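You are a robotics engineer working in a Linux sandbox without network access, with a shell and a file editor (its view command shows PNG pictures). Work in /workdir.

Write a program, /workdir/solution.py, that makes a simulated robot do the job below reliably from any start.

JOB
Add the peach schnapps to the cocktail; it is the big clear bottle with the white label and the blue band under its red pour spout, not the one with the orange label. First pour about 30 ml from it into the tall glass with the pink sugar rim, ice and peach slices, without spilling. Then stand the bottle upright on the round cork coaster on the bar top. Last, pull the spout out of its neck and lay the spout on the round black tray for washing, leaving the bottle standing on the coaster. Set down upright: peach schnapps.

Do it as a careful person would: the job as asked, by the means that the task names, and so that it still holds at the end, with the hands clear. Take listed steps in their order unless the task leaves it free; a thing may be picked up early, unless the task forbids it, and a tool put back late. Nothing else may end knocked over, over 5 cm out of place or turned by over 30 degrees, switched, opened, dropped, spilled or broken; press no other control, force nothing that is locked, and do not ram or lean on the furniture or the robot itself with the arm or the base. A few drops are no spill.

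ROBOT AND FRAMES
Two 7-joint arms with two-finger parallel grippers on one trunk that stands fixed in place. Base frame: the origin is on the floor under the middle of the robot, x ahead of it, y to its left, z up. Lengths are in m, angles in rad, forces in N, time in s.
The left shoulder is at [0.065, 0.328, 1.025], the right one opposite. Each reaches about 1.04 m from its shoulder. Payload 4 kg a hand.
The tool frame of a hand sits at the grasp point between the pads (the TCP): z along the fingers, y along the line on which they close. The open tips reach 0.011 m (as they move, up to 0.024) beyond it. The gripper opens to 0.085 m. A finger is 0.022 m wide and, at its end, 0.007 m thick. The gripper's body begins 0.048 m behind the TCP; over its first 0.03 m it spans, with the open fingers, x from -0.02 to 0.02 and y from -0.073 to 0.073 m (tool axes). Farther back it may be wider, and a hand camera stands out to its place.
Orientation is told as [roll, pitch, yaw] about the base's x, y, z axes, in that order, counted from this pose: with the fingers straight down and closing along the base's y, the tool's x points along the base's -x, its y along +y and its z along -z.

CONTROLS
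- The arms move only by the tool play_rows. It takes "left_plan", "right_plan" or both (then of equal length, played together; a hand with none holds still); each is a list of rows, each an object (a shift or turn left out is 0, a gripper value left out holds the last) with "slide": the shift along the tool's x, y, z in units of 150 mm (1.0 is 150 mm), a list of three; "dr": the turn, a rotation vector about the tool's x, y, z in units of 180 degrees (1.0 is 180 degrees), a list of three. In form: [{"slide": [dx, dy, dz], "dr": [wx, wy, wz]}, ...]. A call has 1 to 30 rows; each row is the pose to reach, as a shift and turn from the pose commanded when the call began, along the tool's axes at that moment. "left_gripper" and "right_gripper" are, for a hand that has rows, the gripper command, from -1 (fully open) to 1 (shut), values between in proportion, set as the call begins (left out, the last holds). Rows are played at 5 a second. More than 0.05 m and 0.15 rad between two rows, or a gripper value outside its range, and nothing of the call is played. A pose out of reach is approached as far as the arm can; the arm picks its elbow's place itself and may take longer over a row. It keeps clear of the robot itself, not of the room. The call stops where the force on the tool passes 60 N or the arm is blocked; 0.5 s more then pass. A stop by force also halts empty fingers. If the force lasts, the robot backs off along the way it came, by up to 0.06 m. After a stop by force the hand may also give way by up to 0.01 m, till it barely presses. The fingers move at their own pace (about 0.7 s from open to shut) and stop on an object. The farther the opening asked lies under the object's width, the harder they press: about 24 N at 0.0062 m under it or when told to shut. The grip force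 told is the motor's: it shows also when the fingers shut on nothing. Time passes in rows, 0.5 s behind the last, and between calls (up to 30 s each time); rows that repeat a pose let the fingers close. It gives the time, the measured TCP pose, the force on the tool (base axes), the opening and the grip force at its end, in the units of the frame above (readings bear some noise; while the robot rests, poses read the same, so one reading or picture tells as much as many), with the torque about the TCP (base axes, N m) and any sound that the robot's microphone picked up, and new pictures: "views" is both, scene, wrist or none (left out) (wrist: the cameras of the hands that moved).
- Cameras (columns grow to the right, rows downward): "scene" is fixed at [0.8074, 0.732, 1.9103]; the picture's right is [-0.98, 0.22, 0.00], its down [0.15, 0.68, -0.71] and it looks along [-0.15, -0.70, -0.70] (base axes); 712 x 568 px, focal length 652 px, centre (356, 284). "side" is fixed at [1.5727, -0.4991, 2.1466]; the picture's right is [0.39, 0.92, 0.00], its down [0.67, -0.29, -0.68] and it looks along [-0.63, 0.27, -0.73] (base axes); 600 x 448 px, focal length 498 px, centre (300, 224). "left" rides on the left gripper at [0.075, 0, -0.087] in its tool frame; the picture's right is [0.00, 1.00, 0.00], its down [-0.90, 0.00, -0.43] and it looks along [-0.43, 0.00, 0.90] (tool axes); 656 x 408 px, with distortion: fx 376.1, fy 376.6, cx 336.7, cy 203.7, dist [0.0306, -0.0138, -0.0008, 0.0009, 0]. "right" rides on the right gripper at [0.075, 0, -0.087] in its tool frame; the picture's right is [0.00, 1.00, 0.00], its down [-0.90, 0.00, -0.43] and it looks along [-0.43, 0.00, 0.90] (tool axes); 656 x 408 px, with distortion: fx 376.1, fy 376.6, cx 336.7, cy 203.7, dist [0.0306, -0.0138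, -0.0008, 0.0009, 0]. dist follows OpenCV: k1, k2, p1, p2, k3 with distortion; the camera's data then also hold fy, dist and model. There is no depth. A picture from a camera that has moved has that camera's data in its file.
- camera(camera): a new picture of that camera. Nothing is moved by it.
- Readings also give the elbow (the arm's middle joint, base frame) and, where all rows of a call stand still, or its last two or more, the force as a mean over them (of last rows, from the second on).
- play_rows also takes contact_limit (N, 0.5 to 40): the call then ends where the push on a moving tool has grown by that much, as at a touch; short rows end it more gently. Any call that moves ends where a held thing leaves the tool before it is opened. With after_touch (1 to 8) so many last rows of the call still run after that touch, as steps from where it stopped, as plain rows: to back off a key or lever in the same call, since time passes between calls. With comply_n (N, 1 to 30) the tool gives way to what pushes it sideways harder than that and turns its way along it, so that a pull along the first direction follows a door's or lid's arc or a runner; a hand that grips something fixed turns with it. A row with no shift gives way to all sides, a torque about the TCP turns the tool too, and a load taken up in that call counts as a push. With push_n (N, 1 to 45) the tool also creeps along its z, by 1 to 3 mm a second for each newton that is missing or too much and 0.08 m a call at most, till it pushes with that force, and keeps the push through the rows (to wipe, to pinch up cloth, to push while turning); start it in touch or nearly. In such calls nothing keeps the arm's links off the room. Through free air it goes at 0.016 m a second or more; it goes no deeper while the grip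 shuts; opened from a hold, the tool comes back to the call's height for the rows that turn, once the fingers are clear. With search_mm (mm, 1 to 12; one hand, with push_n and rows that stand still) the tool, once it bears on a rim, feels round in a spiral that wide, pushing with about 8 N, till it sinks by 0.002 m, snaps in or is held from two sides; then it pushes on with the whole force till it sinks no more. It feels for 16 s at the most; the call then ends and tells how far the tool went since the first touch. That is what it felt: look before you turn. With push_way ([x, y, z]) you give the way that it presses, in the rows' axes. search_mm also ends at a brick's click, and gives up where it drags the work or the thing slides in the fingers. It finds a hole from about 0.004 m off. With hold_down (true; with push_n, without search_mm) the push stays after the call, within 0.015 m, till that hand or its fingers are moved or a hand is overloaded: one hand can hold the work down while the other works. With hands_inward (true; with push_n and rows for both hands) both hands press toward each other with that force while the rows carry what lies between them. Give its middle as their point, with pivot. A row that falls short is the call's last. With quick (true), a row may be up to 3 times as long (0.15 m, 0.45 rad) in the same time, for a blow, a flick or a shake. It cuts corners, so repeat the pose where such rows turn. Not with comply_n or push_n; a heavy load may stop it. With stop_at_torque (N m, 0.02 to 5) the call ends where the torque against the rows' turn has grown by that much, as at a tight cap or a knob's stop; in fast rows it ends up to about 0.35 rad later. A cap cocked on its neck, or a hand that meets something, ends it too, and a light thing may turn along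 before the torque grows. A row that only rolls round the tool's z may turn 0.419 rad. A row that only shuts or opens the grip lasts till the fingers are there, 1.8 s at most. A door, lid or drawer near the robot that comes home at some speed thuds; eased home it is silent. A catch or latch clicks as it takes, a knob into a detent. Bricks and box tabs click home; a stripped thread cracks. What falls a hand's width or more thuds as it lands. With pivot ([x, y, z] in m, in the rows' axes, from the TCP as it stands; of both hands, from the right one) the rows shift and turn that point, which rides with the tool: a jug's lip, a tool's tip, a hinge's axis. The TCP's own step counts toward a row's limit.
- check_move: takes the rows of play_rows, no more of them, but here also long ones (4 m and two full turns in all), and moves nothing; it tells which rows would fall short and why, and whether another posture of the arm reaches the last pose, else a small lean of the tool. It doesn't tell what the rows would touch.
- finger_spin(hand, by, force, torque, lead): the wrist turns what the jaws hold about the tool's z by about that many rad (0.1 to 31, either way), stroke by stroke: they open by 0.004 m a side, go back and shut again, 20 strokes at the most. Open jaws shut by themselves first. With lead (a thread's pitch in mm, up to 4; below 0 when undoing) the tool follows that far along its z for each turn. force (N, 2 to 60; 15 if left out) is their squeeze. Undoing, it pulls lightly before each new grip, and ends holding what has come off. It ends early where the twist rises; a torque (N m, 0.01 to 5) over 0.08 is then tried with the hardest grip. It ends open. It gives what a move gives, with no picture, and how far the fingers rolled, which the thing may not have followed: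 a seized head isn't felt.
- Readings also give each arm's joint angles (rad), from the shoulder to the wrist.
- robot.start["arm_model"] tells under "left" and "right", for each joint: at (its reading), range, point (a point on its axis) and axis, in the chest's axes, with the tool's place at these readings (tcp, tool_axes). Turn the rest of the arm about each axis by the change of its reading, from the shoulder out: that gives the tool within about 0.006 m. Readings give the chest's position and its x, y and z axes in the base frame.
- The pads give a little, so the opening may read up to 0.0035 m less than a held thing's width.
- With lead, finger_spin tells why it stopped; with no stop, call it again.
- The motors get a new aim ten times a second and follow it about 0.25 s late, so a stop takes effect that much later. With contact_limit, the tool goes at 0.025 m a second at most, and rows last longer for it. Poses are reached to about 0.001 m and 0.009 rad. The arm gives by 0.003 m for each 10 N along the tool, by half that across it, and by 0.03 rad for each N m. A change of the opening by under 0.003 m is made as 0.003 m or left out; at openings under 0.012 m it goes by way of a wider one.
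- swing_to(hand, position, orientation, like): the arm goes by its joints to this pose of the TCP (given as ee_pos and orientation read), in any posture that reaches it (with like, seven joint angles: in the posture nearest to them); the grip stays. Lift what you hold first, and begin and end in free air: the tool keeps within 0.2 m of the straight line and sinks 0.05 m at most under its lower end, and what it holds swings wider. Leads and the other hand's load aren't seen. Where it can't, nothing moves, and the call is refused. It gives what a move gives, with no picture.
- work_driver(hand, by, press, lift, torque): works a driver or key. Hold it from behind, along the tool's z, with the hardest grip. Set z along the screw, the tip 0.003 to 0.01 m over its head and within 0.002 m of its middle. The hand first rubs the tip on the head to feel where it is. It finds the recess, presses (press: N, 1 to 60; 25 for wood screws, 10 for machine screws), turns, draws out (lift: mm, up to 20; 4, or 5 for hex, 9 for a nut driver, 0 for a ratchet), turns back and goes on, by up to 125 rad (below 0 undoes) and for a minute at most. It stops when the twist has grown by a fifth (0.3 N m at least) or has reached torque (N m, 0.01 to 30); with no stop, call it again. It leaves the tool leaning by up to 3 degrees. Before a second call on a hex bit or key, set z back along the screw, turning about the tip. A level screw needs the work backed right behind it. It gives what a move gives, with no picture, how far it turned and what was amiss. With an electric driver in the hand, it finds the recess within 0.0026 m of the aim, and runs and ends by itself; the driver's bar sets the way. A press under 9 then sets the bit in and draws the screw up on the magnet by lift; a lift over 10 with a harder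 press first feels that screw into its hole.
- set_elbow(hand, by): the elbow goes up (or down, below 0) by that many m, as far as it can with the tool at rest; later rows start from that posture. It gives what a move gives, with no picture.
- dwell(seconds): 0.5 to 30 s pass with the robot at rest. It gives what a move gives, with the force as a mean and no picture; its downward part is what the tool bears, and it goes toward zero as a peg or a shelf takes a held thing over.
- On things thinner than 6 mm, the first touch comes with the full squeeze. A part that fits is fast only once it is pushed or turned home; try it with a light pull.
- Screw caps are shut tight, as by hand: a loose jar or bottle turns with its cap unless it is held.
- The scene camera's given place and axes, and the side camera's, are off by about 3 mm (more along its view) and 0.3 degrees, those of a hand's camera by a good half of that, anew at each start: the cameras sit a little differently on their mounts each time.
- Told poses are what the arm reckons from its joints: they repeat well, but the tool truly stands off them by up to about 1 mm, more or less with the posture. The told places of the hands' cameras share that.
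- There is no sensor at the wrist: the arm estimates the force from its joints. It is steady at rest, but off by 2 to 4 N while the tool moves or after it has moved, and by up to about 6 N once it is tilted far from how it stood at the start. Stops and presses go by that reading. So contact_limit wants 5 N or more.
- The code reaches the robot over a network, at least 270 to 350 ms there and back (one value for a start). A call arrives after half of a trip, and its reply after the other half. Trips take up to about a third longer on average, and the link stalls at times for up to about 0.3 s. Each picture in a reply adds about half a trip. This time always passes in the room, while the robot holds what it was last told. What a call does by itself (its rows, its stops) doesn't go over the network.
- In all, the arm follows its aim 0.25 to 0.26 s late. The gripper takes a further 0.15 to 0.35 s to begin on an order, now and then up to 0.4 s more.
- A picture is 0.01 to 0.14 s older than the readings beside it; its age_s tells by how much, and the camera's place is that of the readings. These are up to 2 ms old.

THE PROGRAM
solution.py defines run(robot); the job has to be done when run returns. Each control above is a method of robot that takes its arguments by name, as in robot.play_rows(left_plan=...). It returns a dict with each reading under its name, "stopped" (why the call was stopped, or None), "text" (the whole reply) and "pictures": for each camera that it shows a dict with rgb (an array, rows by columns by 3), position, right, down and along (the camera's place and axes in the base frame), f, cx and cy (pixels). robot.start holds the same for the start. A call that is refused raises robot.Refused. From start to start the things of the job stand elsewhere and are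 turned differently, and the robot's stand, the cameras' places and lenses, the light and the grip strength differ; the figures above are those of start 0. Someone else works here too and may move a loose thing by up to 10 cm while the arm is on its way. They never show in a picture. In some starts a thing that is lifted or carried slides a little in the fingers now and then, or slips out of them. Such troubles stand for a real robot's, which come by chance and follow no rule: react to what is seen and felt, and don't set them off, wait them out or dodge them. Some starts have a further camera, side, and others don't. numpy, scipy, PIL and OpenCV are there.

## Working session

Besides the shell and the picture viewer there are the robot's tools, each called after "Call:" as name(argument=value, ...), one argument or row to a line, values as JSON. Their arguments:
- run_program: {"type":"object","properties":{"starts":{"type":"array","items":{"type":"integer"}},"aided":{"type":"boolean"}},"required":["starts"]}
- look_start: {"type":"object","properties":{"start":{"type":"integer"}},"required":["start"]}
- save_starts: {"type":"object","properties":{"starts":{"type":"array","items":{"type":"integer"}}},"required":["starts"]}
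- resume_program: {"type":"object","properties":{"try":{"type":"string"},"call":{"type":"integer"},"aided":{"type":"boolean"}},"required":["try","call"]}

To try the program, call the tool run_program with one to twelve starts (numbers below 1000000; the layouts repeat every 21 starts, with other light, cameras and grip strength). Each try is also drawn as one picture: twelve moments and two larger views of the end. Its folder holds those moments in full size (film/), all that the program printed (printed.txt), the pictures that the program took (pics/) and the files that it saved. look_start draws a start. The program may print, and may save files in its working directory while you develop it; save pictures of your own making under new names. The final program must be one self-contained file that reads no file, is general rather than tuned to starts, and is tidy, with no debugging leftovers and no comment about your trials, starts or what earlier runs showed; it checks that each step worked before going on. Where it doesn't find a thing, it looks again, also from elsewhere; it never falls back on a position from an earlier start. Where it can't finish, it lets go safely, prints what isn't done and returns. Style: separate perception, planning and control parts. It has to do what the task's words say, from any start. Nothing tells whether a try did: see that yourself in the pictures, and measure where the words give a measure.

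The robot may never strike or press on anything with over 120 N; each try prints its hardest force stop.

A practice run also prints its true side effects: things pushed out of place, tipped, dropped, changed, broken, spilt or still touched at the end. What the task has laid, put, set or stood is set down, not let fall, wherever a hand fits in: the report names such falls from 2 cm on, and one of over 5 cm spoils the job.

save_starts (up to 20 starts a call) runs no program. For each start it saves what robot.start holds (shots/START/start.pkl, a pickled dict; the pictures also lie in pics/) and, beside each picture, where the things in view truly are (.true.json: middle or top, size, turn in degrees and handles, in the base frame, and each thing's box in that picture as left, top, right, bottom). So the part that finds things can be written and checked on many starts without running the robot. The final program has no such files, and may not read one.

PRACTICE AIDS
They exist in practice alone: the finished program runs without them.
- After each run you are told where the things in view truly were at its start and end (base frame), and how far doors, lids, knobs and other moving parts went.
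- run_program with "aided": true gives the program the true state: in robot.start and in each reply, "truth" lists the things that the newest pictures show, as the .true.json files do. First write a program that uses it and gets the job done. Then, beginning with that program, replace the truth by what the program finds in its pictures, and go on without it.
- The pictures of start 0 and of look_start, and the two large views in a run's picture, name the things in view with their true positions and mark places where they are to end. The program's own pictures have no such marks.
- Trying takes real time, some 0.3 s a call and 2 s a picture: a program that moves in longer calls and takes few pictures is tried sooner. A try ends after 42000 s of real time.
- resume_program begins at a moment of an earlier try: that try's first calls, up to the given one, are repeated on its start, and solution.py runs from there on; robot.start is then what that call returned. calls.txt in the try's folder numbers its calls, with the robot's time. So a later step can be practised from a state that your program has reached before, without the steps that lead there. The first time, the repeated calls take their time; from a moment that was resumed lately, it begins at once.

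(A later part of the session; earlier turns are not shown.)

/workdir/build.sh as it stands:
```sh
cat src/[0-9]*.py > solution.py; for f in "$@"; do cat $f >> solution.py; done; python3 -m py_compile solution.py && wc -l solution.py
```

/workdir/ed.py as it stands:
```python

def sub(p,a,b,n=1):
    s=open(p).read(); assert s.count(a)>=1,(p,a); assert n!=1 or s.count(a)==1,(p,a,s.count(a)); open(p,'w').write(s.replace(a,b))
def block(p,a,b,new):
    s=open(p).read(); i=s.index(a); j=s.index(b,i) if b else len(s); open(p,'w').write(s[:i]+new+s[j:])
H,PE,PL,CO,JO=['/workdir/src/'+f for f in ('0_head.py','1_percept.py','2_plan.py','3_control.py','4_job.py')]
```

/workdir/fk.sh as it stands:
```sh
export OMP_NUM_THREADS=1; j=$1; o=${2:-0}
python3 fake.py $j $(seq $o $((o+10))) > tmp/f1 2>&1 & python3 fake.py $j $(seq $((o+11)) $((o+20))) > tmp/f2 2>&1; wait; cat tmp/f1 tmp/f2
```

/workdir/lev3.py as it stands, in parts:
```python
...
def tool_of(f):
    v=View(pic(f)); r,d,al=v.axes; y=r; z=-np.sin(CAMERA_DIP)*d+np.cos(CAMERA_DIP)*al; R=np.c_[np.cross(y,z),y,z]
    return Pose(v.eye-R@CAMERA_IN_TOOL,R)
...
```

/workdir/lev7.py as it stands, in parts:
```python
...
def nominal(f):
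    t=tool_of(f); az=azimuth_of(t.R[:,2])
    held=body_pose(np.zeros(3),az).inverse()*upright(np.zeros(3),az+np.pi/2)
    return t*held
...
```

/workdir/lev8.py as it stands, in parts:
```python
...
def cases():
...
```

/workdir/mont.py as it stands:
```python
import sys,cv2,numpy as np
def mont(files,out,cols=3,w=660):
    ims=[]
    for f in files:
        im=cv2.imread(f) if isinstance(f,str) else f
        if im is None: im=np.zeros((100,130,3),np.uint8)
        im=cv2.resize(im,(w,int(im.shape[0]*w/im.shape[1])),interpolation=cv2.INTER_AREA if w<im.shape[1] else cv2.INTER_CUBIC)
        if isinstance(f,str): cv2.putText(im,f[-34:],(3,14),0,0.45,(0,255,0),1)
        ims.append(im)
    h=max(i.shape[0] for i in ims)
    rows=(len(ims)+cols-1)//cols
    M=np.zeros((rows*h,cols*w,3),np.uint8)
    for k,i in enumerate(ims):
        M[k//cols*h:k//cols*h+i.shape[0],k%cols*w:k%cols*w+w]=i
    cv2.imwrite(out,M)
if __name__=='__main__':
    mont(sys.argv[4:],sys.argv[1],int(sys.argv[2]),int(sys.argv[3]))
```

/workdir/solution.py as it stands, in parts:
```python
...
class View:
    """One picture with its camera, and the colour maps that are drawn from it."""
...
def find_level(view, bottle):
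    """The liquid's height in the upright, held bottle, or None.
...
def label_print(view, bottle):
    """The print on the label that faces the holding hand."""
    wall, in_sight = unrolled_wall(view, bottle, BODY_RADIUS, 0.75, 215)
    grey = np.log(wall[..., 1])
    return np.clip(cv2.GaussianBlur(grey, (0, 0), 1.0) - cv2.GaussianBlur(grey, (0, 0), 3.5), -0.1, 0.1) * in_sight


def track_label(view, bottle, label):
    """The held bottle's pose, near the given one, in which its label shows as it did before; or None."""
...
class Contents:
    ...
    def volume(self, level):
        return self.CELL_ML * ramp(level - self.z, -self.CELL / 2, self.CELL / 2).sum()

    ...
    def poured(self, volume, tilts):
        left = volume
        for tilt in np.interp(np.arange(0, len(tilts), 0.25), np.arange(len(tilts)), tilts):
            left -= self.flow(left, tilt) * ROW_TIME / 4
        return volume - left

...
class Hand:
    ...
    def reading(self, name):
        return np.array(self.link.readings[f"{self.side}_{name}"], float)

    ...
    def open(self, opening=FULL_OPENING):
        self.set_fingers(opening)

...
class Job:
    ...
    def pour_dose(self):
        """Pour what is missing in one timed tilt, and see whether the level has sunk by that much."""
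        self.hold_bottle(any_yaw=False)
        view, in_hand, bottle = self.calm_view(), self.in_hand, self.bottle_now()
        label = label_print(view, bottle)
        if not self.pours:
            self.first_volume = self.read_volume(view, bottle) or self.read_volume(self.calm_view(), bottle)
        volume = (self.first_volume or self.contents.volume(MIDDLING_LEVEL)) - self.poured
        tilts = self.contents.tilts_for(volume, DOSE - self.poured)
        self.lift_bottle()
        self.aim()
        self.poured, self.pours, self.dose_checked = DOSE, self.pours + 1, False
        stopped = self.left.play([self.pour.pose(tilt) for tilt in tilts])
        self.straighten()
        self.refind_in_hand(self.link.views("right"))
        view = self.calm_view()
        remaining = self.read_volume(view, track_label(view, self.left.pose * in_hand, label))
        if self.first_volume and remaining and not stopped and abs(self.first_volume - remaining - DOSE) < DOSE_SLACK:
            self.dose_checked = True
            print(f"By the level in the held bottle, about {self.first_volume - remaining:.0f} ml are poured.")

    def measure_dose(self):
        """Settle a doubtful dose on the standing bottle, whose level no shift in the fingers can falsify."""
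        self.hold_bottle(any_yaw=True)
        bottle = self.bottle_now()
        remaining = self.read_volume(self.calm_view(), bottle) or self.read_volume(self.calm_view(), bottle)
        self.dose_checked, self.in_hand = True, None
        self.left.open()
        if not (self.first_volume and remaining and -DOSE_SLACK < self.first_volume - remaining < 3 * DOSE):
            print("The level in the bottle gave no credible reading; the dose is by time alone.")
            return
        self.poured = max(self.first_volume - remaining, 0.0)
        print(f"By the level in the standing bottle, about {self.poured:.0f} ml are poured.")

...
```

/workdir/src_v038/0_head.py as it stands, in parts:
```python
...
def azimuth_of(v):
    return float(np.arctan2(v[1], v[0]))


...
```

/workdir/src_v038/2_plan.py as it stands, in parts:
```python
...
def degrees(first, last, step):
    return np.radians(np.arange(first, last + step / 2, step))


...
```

Call:
run_program(
  starts=[107,106,114,94,100,76,73,102],
)

```text
start 107: the program ran to its end; ended at 183 s after 103 calls; force stops 0; side effects: spilled 23 ml or g; something was spilt; picture: runs/041_start107/film.png
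truly, at the start (base frame, m): peach schnapps bottle middle [0.507, -0.093, 1.091], turned 80.0 degrees; sugar-rimmed glass middle [0.744, 0.038, 1.058], turned 90.0 degrees; coaster middle [0.617, 0.168, 0.948], turned -1.0 degrees; round tray middle [1.033, 0.016, 0.957], turned -93.0 degrees; pour spout middle [0.507, -0.093, 1.252], turned 80.0 degrees; peach vodka bottle middle [0.76, -0.318, 1.088], turned 114.0 degrees; pour spout middle [0.76, -0.318, 1.246], turned 114.0 degrees; ice cube middle [0.772, 0.462, 0.995], turned 94.0 degrees
truly, at the end (base frame, m): peach schnapps bottle middle [0.619, 0.172, 1.097], turned 65.0 degrees; sugar-rimmed glass middle [0.744, 0.038, 1.058], turned 90.0 degrees; coaster middle [0.617, 0.169, 0.948], turned -1.0 degrees; round tray middle [1.033, 0.016, 0.957], turned -93.0 degrees; ice cube middle [0.724, 0.043, 1.14], turned 84.0 degrees; pour spout middle [0.619, 0.172, 1.258], turned 65.0 degrees; ice cube middle [0.754, 0.053, 1.138], turned 84.0 degrees; ice cube middle [0.737, 0.051, 1.166], turned 97.0 degrees; ice cube middle [0.751, 0.024, 1.138], turned 88.0 degrees; ice cube middle [0.835, 0.41, 1.012], turned 84.0 degrees; plain tall glass middle [0.93, 0.285, 1.058], turned 90.0 degrees; ice cube middle [0.772, 0.462, 0.995], turned 94.0 degrees; ice cube middle [0.814, 0.437, 0.993], turned 106.0 degrees; ice cube middle [0.872, 0.406, 1.015], turned 123.0 degrees; ice cube middle [0.804, 0.467, 0.994], turned -135.0 degrees; ice bucket middle [0.835, 0.46, 1.005], turned 90.0 degrees
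truly, parts that move: scored flap turns from 0 (shut) to 80 (open) degrees: 0 at the start, 0 to 0 on the way, 0 at the end; ring pull turns from 0 (shut) to 85 (open) degrees: -0 at the start, -0 to -0 on the way, -0 at the end
asks 2 of 578
By the level in the standing bottle, about 6 ml are poured.
asks 24 of 573
By the level in the standing bottle, about 30 ml are poured.

start 106: the program ran to its end; ended at 210 s after 112 calls; force stops 0; side effects: spilled 24 ml or g; something was spilt; picture: runs/041_start106/film.png
truly, at the start (base frame, m): peach schnapps bottle middle [0.556, -0.269, 1.091], turned -121.0 degrees; sugar-rimmed glass middle [0.694, -0.062, 1.058], turned 90.0 degrees; coaster middle [0.5, 0.012, 0.948], turned -144.0 degrees; round tray middle [0.93, -0.06, 0.957], turned 90.0 degrees; pour spout middle [0.556, -0.269, 1.252], turned -121.0 degrees; peach vodka bottle middle [0.71, -0.418, 1.088], turned 114.0 degrees; pour spout middle [0.71, -0.418, 1.246], turned 114.0 degrees; ice cube middle [0.722, 0.362, 0.995], turned 94.0 degrees; ice cube middle [0.735, 0.316, 1.001], turned 48.0 degrees; ice cube middle [0.731, 0.33, 0.976], turned 106.0 degrees; ice cube middle [0.741, 0.401, 0.993], turned 103.0 degrees; ice cube middle [0.754, 0.367, 0.994], turned -135.0 degrees; ice cube middle [0.761, 0.303, 0.992], turned 108.0 degrees; ice cube middle [0.764, 0.337, 0.993], turned 106.0 degrees; paper straw middle [0.722, 0.549, 1.053], turned -165.0 degrees; paper straw middle [0.728, 0.538, 1.053], turned -132.0 degrees
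truly, at the end (base frame, m): peach schnapps bottle middle [0.497, 0.006, 1.097], turned 73.0 degrees; sugar-rimmed glass middle [0.694, -0.062, 1.058], turned 90.0 degrees; coaster middle [0.499, 0.01, 0.948], turned -144.0 degrees; round tray middle [0.93, -0.06, 0.957], turned 90.0 degrees; pour spout middle [0.497, 0.006, 1.258], turned 73.0 degrees; ice cube middle [0.674, -0.057, 1.14], turned 84.0 degrees; ice cube middle [0.687, -0.049, 1.166], turned 97.0 degrees; ice cube middle [0.701, -0.076, 1.138], turned 88.0 degrees; ice cube middle [0.735, 0.316, 1.001], turned 48.0 degrees; ice cube middle [0.761, 0.303, 0.992], turned 108.0 degrees; ice cube middle [0.731, 0.33, 0.976], turned 106.0 degrees; ice cube middle [0.785, 0.31, 1.012], turned 84.0 degrees; plain tall glass middle [0.88, 0.185, 1.058], turned 90.0 degrees; ice cube middle [0.722, 0.362, 0.995], turned 94.0 degrees; ice cube middle [0.764, 0.337, 0.993], turned 106.0 degrees; ice cube middle [0.79, 0.314, 0.966], turned 83.0 degrees
truly, parts that move: scored flap turns from 0 (shut) to 80 (open) degrees: 0 at the start, 0 to 0 on the way, 0 at the end; ring pull turns from 0 (shut) to 85 (open) degrees: -0 at the start, -0 to -0 on the way, -0 at the end
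asks 13 of 438
By the level in the standing bottle, about 7 ml are poured.
asks 23 of 432
By the level in the standing bottle, about 24 ml are poured.

start 114: the program ran to its end; ended at 161 s after 75 calls; force stops 0; side effects: spilled 31 ml or g; something was spilt; picture: runs/041_start114/film.png
truly, at the start (base frame, m): peach schnapps bottle middle [0.671, -0.225, 1.091], turned -83.0 degrees; sugar-rimmed glass middle [0.744, -0.062, 1.058], turned 90.0 degrees; coaster middle [0.535, -0.072, 0.948], turned -56.0 degrees; round tray middle [0.98, -0.06, 0.957], turned 90.0 degrees; pour spout middle [0.671, -0.225, 1.252], turned -83.0 degrees; peach vodka bottle middle [0.76, -0.418, 1.088], turned 114.0 degrees; pour spout middle [0.76, -0.418, 1.246], turned 114.0 degrees; ice cube middle [0.772, 0.362, 0.995], turned 94.0 degrees; ice cube middle [0.785, 0.316, 1.001], turned 48.0 degrees; ice cube middle [0.781, 0.33, 0.976], turned 106.0 degrees; ice cube middle [0.791, 0.401, 0.993], turned 103.0 degrees; ice cube middle [0.724, -0.057, 1.14], turned 84.0 degrees
truly, at the end (base frame, m): peach schnapps bottle middle [0.535, -0.069, 1.097], turned 34.0 degrees; sugar-rimmed glass middle [0.744, -0.062, 1.058], turned 90.0 degrees; coaster middle [0.534, -0.072, 0.948], turned -56.0 degrees; round tray middle [0.98, -0.06, 0.957], turned 90.0 degrees; pour spout middle [0.535, -0.069, 1.258], turned 34.0 degrees; ice cube middle [0.724, -0.057, 1.14], turned 84.0 degrees; ice cube middle [0.737, -0.049, 1.166], turned 97.0 degrees; ice cube middle [0.751, -0.076, 1.138], turned 88.0 degrees; ice cube middle [0.754, -0.047, 1.138], turned 84.0 degrees; pour spout middle [0.76, -0.418, 1.246], turned 114.0 degrees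; peach vodka bottle middle [0.76, -0.418, 1.088], turned 114.0 degrees
truly, parts that move: scored flap turns from 0 (shut) to 80 (open) degrees: 0 at the start, 0 to 0 on the way, 0 at the end; ring pull turns from 0 (shut) to 85 (open) degrees: -0 at the start, -0 to -0 on the way, -0 at the end
asks 30 of 436
By the level in the standing bottle, about 52 ml are poured.

start 94: the program ran to its end; ended at 130 s after 66 calls; force stops 0; side effects: spilled 31 ml or g; something was spilt; picture: runs/041_start94/film.png
truly, at the start (base frame, m): peach schnapps bottle middle [0.462, -0.226, 1.091], turned -14.0 degrees; sugar-rimmed glass middle [0.644, 0.038, 1.058], turned 90.0 degrees; coaster middle [0.473, 0.018, 0.948], turned 109.0 degrees; round tray middle [0.965, 0.045, 0.957], turned 86.0 degrees; pour spout middle [0.462, -0.226, 1.252], turned -14.0 degrees; peach vodka bottle middle [0.66, -0.318, 1.088], turned 114.0 degrees; pour spout middle [0.66, -0.318, 1.246], turned 114.0 degrees; twist-off cap middle [0.815, -0.305, 1.171], turned 120.0 degrees; peach bellini bottle middle [0.815, -0.305, 1.058], turned 120.0 degrees; ice cube middle [0.685, 0.416, 1.001], turned 48.0 degrees; ice cube middle [0.672, 0.462, 0.995], turned 94.0 degrees; peach slice middle [0.698, -0.57, 0.958], turned -90.0 degrees; peach bowl middle [0.72, -0.57, 0.973], turned 90.0 degrees; ice cube middle [0.711, 0.403, 0.992], turned 108.0 degrees; peach slice middle [0.742, -0.57, 0.958], turned 90.0 degrees; ice cube middle [0.714, 0.437, 0.993], turned 106.0 degrees
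truly, at the end (base frame, m): peach schnapps bottle middle [0.473, 0.018, 1.097], turned 0.0 degrees; sugar-rimmed glass middle [0.644, 0.038, 1.058], turned 90.0 degrees; coaster middle [0.473, 0.018, 0.948], turned 108.0 degrees; round tray middle [0.965, 0.045, 0.957], turned 86.0 degrees; ice cube middle [0.624, 0.043, 1.14], turned 84.0 degrees; pour spout middle [0.473, 0.018, 1.258], turned 0.0 degrees; ice cube middle [0.651, 0.024, 1.138], turned 88.0 degrees; ice cube middle [0.637, 0.051, 1.166], turned 97.0 degrees; ice cube middle [0.654, 0.053, 1.138], turned 84.0 degrees; peach vodka bottle middle [0.66, -0.318, 1.088], turned 114.0 degrees; pour spout middle [0.66, -0.318, 1.246], turned 114.0 degrees; plain tall glass middle [0.83, 0.285, 1.058], turned 90.0 degrees
truly, parts that move: scored flap turns from 0 (shut) to 80 (open) degrees: 0 at the start, 0 to 0 on the way, 0 at the end; ring pull turns from 0 (shut) to 85 (open) degrees: -0 at the start, -0 to -0 on the way, -0 at the end
asks 30 of 449
By the level in the held bottle, about 31 ml are poured.
By the level in the standing bottle, about 47 ml are poured.

start 100: the program ran to its end; ended at 120 s after 60 calls; force stops 0; side effects: spilled 31 ml or g; something was spilt; picture: runs/041_start100/film.png
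truly, at the start (base frame, m): peach schnapps bottle middle [0.555, -0.137, 1.091], turned 21.0 degrees; sugar-rimmed glass middle [0.694, -0.012, 1.058], turned 90.0 degrees; coaster middle [0.539, 0.065, 0.948], turned -153.0 degrees; round tray middle [0.93, -0.01, 0.957], turned 90.0 degrees; pour spout middle [0.555, -0.137, 1.252], turned 21.0 degrees; peach vodka bottle middle [0.71, -0.368, 1.088], turned 114.0 degrees; pour spout middle [0.71, -0.368, 1.246], turned 114.0 degrees; ice cube middle [0.722, 0.412, 0.995], turned 94.0 degrees; ice cube middle [0.741, 0.451, 0.993], turned 103.0 degrees; ice cube middle [0.754, 0.417, 0.994], turned -135.0 degrees; ice cube middle [0.764, 0.387, 0.993], turned 106.0 degrees; ice cube middle [0.785, 0.36, 1.012], turned 84.0 degrees; ice cube middle [0.775, 0.446, 0.989], turned 149.0 degrees; ice bucket middle [0.785, 0.41, 1.005], turned 90.0 degrees; paper straw middle [0.728, 0.588, 1.053], turned -132.0 degrees; ice cube middle [0.79, 0.424, 1.006], turned 156.0 degrees
truly, at the end (base frame, m): peach schnapps bottle middle [0.54, 0.066, 1.097], turned 27.0 degrees; sugar-rimmed glass middle [0.694, -0.012, 1.058], turned 90.0 degrees; coaster middle [0.539, 0.065, 0.948], turned -154.0 degrees; round tray middle [0.93, -0.01, 0.957], turned 90.0 degrees; ice cube middle [0.674, -0.007, 1.14], turned 84.0 degrees; pour spout middle [0.54, 0.066, 1.258], turned 27.0 degrees; ice cube middle [0.687, 0.001, 1.166], turned 97.0 degrees; ice cube middle [0.704, 0.003, 1.138], turned 84.0 degrees; ice cube middle [0.701, -0.026, 1.138], turned 88.0 degrees; plain tall glass middle [0.88, 0.235, 1.058], turned 90.0 degrees; ice cube middle [0.785, 0.36, 1.012], turned 84.0 degrees; ice cube middle [0.722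, 0.412, 0.995], turned 94.0 degrees; ice cube middle [0.764, 0.387, 0.993], turned 106.0 degrees; pour spout middle [0.71, -0.368, 1.246], turned 114.0 degrees; ice cube middle [0.754, 0.417, 0.994], turned -135.0 degrees; ice bucket middle [0.785, 0.41, 1.005], turned 90.0 degrees
truly, parts that move: scored flap turns from 0 (shut) to 80 (open) degrees: 0 at the start, 0 to 0 on the way, 0 at the end; ring pull turns from 0 (shut) to 85 (open) degrees: -0 at the start, -0 to -0 on the way, -0 at the end
asks 30 of 426
By the level in the held bottle, about 36 ml are poured.
By the level in the standing bottle, about 39 ml are poured.

start 76: the program ran to its end; ended at 151 s after 74 calls; force stops 0; side effects: spilled 31 ml or g; something was spilt; picture: runs/041_start76/film.png
truly, at the start (base frame, m): peach schnapps bottle middle [0.629, -0.179, 1.091], turned -171.0 degrees; sugar-rimmed glass middle [0.694, -0.062, 1.058], turned 90.0 degrees; coaster middle [0.508, 0.039, 0.948], turned -128.0 degrees; round tray middle [0.93, -0.06, 0.957], turned 90.0 degrees; pour spout middle [0.629, -0.179, 1.252], turned -171.0 degrees; peach vodka bottle middle [0.71, -0.418, 1.088], turned 114.0 degrees; pour spout middle [0.71, -0.418, 1.246], turned 114.0 degrees; ice cube middle [0.722, 0.362, 0.995], turned 94.0 degrees; ice cube middle [0.735, 0.316, 1.001], turned 48.0 degrees; ice cube middle [0.731, 0.33, 0.976], turned 106.0 degrees; ice cube middle [0.741, 0.401, 0.993], turned 103.0 degrees; ice cube middle [0.735, 0.392, 0.965], turned 69.0 degrees; ice cube middle [0.754, 0.367, 0.994], turned -135.0 degrees; ice cube middle [0.761, 0.303, 0.992], turned 108.0 degrees; ice cube middle [0.764, 0.337, 0.993], turned 106.0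 degrees; paper straw middle [0.722, 0.549, 1.053], turned -165.0 degrees
truly, at the end (base frame, m): peach schnapps bottle middle [0.506, 0.04, 1.097], turned 35.0 degrees; sugar-rimmed glass middle [0.694, -0.062, 1.058], turned 90.0 degrees; coaster middle [0.507, 0.039, 0.948], turned -128.0 degrees; round tray middle [0.93, -0.06, 0.957], turned 90.0 degrees; pour spout middle [0.506, 0.04, 1.258], turned 35.0 degrees; ice cube middle [0.674, -0.057, 1.14], turned 84.0 degrees; ice cube middle [0.687, -0.049, 1.166], turned 97.0 degrees; ice cube middle [0.704, -0.047, 1.138], turned 84.0 degrees; ice cube middle [0.701, -0.076, 1.138], turned 88.0 degrees; pour spout middle [0.71, -0.418, 1.246], turned 114.0 degrees; ice cube middle [0.735, 0.316, 1.001], turned 48.0 degrees; ice cube middle [0.761, 0.303, 0.992], turned 108.0 degrees; ice cube middle [0.731, 0.33, 0.976], turned 106.0 degrees; ice cube middle [0.785, 0.31, 1.012], turned 84.0 degrees; ice cube middle [0.722, 0.362, 0.995], turned 94.0 degrees; ice cube middle [0.764, 0.337, 0.993], turned 106.0 degrees
truly, parts that move: scored flap turns from 0 (shut) to 80 (open) degrees: 0 at the start, 0 to 0 on the way, 0 at the end; ring pull turns from 0 (shut) to 85 (open) degrees: -0 at the start, -0 to -0 on the way, -0 at the end
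asks 30 of 491
By the level in the held bottle, about 29 ml are poured.
By the level in the standing bottle, about 35 ml are poured.

start 73: the program ran to its end; ended at 140 s after 67 calls; force stops 0; side effects: spilled 31 ml or g; something was spilt; picture: runs/041_start73/film.png
truly, at the start (base frame, m): peach schnapps bottle middle [0.462, -0.226, 1.091], turned -14.0 degrees; sugar-rimmed glass middle [0.644, 0.038, 1.058], turned 90.0 degrees; coaster middle [0.473, 0.018, 0.948], turned 109.0 degrees; round tray middle [0.965, 0.045, 0.957], turned 86.0 degrees; pour spout middle [0.462, -0.226, 1.252], turned -14.0 degrees; peach vodka bottle middle [0.66, -0.318, 1.088], turned 114.0 degrees; pour spout middle [0.66, -0.318, 1.246], turned 114.0 degrees; twist-off cap middle [0.815, -0.305, 1.171], turned 120.0 degrees; peach bellini bottle middle [0.815, -0.305, 1.058], turned 120.0 degrees; ice cube middle [0.685, 0.416, 1.001], turned 48.0 degrees; ice cube middle [0.672, 0.462, 0.995], turned 94.0 degrees; peach slice middle [0.698, -0.57, 0.958], turned -90.0 degrees; peach bowl middle [0.72, -0.57, 0.973], turned 90.0 degrees; ice cube middle [0.711, 0.403, 0.992], turned 108.0 degrees; peach slice middle [0.742, -0.57, 0.958], turned 90.0 degrees; ice cube middle [0.714, 0.437, 0.993], turned 106.0 degrees
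truly, at the end (base frame, m): peach schnapps bottle middle [0.472, 0.015, 1.097], turned -1.0 degrees; sugar-rimmed glass middle [0.644, 0.038, 1.058], turned 90.0 degrees; coaster middle [0.473, 0.018, 0.948], turned 108.0 degrees; round tray middle [0.965, 0.045, 0.957], turned 86.0 degrees; ice cube middle [0.624, 0.043, 1.14], turned 84.0 degrees; pour spout middle [0.472, 0.015, 1.258], turned -1.0 degrees; ice cube middle [0.651, 0.024, 1.138], turned 88.0 degrees; ice cube middle [0.637, 0.051, 1.166], turned 97.0 degrees; ice cube middle [0.654, 0.053, 1.138], turned 84.0 degrees; peach vodka bottle middle [0.66, -0.318, 1.088], turned 114.0 degrees; pour spout middle [0.66, -0.318, 1.246], turned 114.0 degrees
truly, parts that move: scored flap turns from 0 (shut) to 80 (open) degrees: 0 at the start, 0 to 0 on the way, 0 at the end; ring pull turns from 0 (shut) to 85 (open) degrees: -0 at the start, -0 to -0 on the way, -0 at the end
asks 30 of 593
By the level in the held bottle, about 31 ml are poured.
By the level in the standing bottle, about 39 ml are poured.

start 102: the program ran to its end; ended at 118 s after 60 calls; force stops 0; side effects: spilled 31 ml or g; something was spilt; picture: runs/041_start102/film.png
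truly, at the start (base frame, m): peach schnapps bottle middle [0.574, -0.151, 1.091], turned 100.0 degrees; sugar-rimmed glass middle [0.694, -0.062, 1.058], turned 90.0 degrees; coaster middle [0.551, -0.026, 0.948], turned -8.0 degrees; round tray middle [0.93, -0.06, 0.957], turned 90.0 degrees; pour spout middle [0.574, -0.151, 1.252], turned 100.0 degrees; peach vodka bottle middle [0.71, -0.418, 1.088], turned 114.0 degrees; pour spout middle [0.71, -0.418, 1.246], turned 114.0 degrees; ice cube middle [0.735, 0.316, 1.001], turned 48.0 degrees; ice cube middle [0.741, 0.401, 0.993], turned 103.0 degrees; ice cube middle [0.754, 0.367, 0.994], turned -135.0 degrees; ice cube middle [0.674, -0.057, 1.14], turned 84.0 degrees; ice cube middle [0.761, 0.303, 0.992], turned 108.0 degrees; paper straw middle [0.728, 0.538, 1.053], turned -132.0 degrees; ice cube middle [0.701, -0.076, 1.139], turned 88.0 degrees; ice cube middle [0.687, -0.049, 1.166], turned 97.0 degrees; ice cube middle [0.785, 0.31, 1.012], turned 84.0 degrees
truly, at the end (base frame, m): peach schnapps bottle middle [0.555, -0.024, 1.097], turned 30.0 degrees; sugar-rimmed glass middle [0.694, -0.062, 1.058], turned 90.0 degrees; coaster middle [0.551, -0.026, 0.948], turned -8.0 degrees; round tray middle [0.93, -0.06, 0.957], turned 90.0 degrees; ice cube middle [0.674, -0.057, 1.14], turned 84.0 degrees; ice cube middle [0.687, -0.049, 1.166], turned 97.0 degrees; ice cube middle [0.704, -0.047, 1.138], turned 84.0 degrees; ice cube middle [0.701, -0.076, 1.138], turned 88.0 degrees; pour spout middle [0.555, -0.024, 1.258], turned 30.0 degrees; pour spout middle [0.71, -0.418, 1.246], turned 114.0 degrees; plain tall glass middle [0.88, 0.185, 1.058], turned 90.0 degrees; ice cube middle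 [0.735, 0.316, 1.001], turned 48.0 degrees; ice cube middle [0.761, 0.303, 0.992], turned 108.0 degrees; ice cube middle [0.785, 0.31, 1.012], turned 84.0 degrees; peach vodka bottle middle [0.71, -0.418, 1.088], turned 114.0 degrees; ice cube middle [0.822, 0.306, 1.015], turned 123.0 degrees
truly, parts that move: scored flap turns from 0 (shut) to 80 (open) degrees: 0 at the start, 0 to 0 on the way, 0 at the end; ring pull turns from 0 (shut) to 85 (open) degrees: -0 at the start, -0 to -0 on the way, -0 at the end
asks 30 of 413
By the level in the held bottle, about 35 ml are poured.
By the level in the standing bottle, about 40 ml are poured.
```

```bash
cd /workdir; cat > lev16.py <<'EOF'
exec(open('lev8.py').read().split("if __name__=='__main__'")[0])
for name,fs in cases():
    if not name.startswith('041'): continue
    v1,B1=View(pic(fs[0])),nominal(fs[0]); l1=find_level(v1,B1); lab=label_print(v1,B1)
    for f in fs[2::3]:
        v,B=View(pic(f)),nominal(f); S.clear(); B2=track_label(v,B,lab)
        ml=lambda b: b and round(C.volume(l1)-C.volume(find_level(v,b)))
        print(name,'plain',ml(B),'label',ml(B2),'match %.2f'%max(S),B2 and np.round(1000*tool_of(f).R.T@(B2.p-B.p),1))
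EOF
python3 lev16.py
```

```text
041:100 plain 34 label 32 match 0.78 [ 0.5 -0.8 -2.3]
041:102 plain 42 label 33 match 0.79 [-2.2  0.  -0. ]
041:106 plain 6 label -8 match 0.83 [-2.3  0.3 -2.7]
041:106 plain 24 label 24 match 0.87 [-2.3 -0.   3.6]
041:107 plain 8 label 1 match 0.83 [-0.8 -0.3 -3.4]
041:107 plain 32 label 26 match 0.78 [ 0.2  0.5 -4.3]
041:114 plain 55 label None match 0.31 None
041:73 plain 41 label 33 match 0.79 [-1.   0.7 -2.6]
041:76 plain 33 label 29 match 0.83 [ 0.2  0.3 -2.7]
041:94 plain 50 label None match 0.49 None
```

```bash
cd /workdir && python3 - <<'EOF'
exec(open('lev8.py').read().split("if __name__=='__main__'")[0])
fs=[f for n,x in cases() if n in('041:114','041:94') for f in (x[0],x[2])]
for f in fs: print(f[5:],tool_of(f).p.round(4),np.degrees(azimuth_of(tool_of(f).R[:,2])).round(0),np.degrees(np.arcsin(tool_of(f).R[2,2])).round(1))
os.system('python3 mont.py tmp/o.png 4 400 '+' '.join(fs))
EOF
```

```text
041_start114/pics/053_left.png [ 0.668 -0.227  1.066] -70.0 -0.1
041_start114/pics/092_left.png [ 0.536 -0.075  1.074] -70.0 0.1
041_start94/pics/038_left.png [ 0.458 -0.222  1.067] -40.0 -0.0
041_start94/pics/080_left.png [0.473 0.017 1.075] -80.0 -0.2
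```

View /workdir/tmp/o.png

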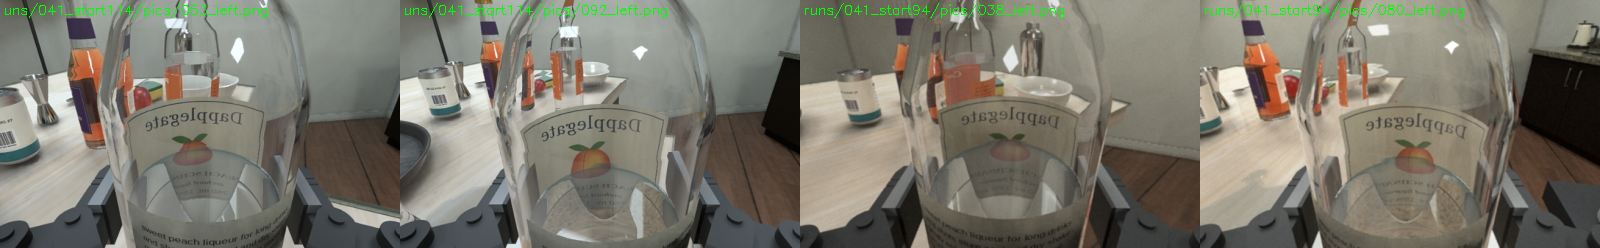

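```bash
cd /workdir && python3 - <<'EOF'
from ed import *
sub(JO,'''"""Settle a doubtful dose on the standing bottle, whose level no shift in the fingers can falsify."""''','''"""Settle a doubtful dose on the standing bottle, held anew as it was for the first reading."""''')
sub(JO,'''print(f"By the level in the standing bottle, about {self.poured:.0f} ml are poured.")''','''print(f"A rough reading of the standing bottle's level gives {self.poured:.0f} ml poured.")''')
sub(JO,'''print(f"By the level in the held bottle, about {self.first_volume - remaining:.0f} ml are poured.")''','''print(f"A rough reading of the held bottle's level gives {self.first_volume - remaining:.0f} ml poured.")''')
EOF
bash fk.sh 0 0 | grep -c " ok "; bash build.sh && awk 'length>120' solution.py | wc -l && python3 -m py_compile solution.py && cp solution.py final_v042.py && rm -rf src_v042 && cp -r src src_v042 && (python3 -m pyflakes solution.py 2>/dev/null | head -5); grep -n "open(\|import " solution.py | grep -v "\.open(\|def open" | head
```

```text
21
1731 solution.py
0
6:import warnings
7:from dataclasses import dataclass
8:from functools import cached_property
9:from itertools import combinations
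11:import cv2
12:import numpy as np
13:from scipy.spatial.transform import Rotation
```

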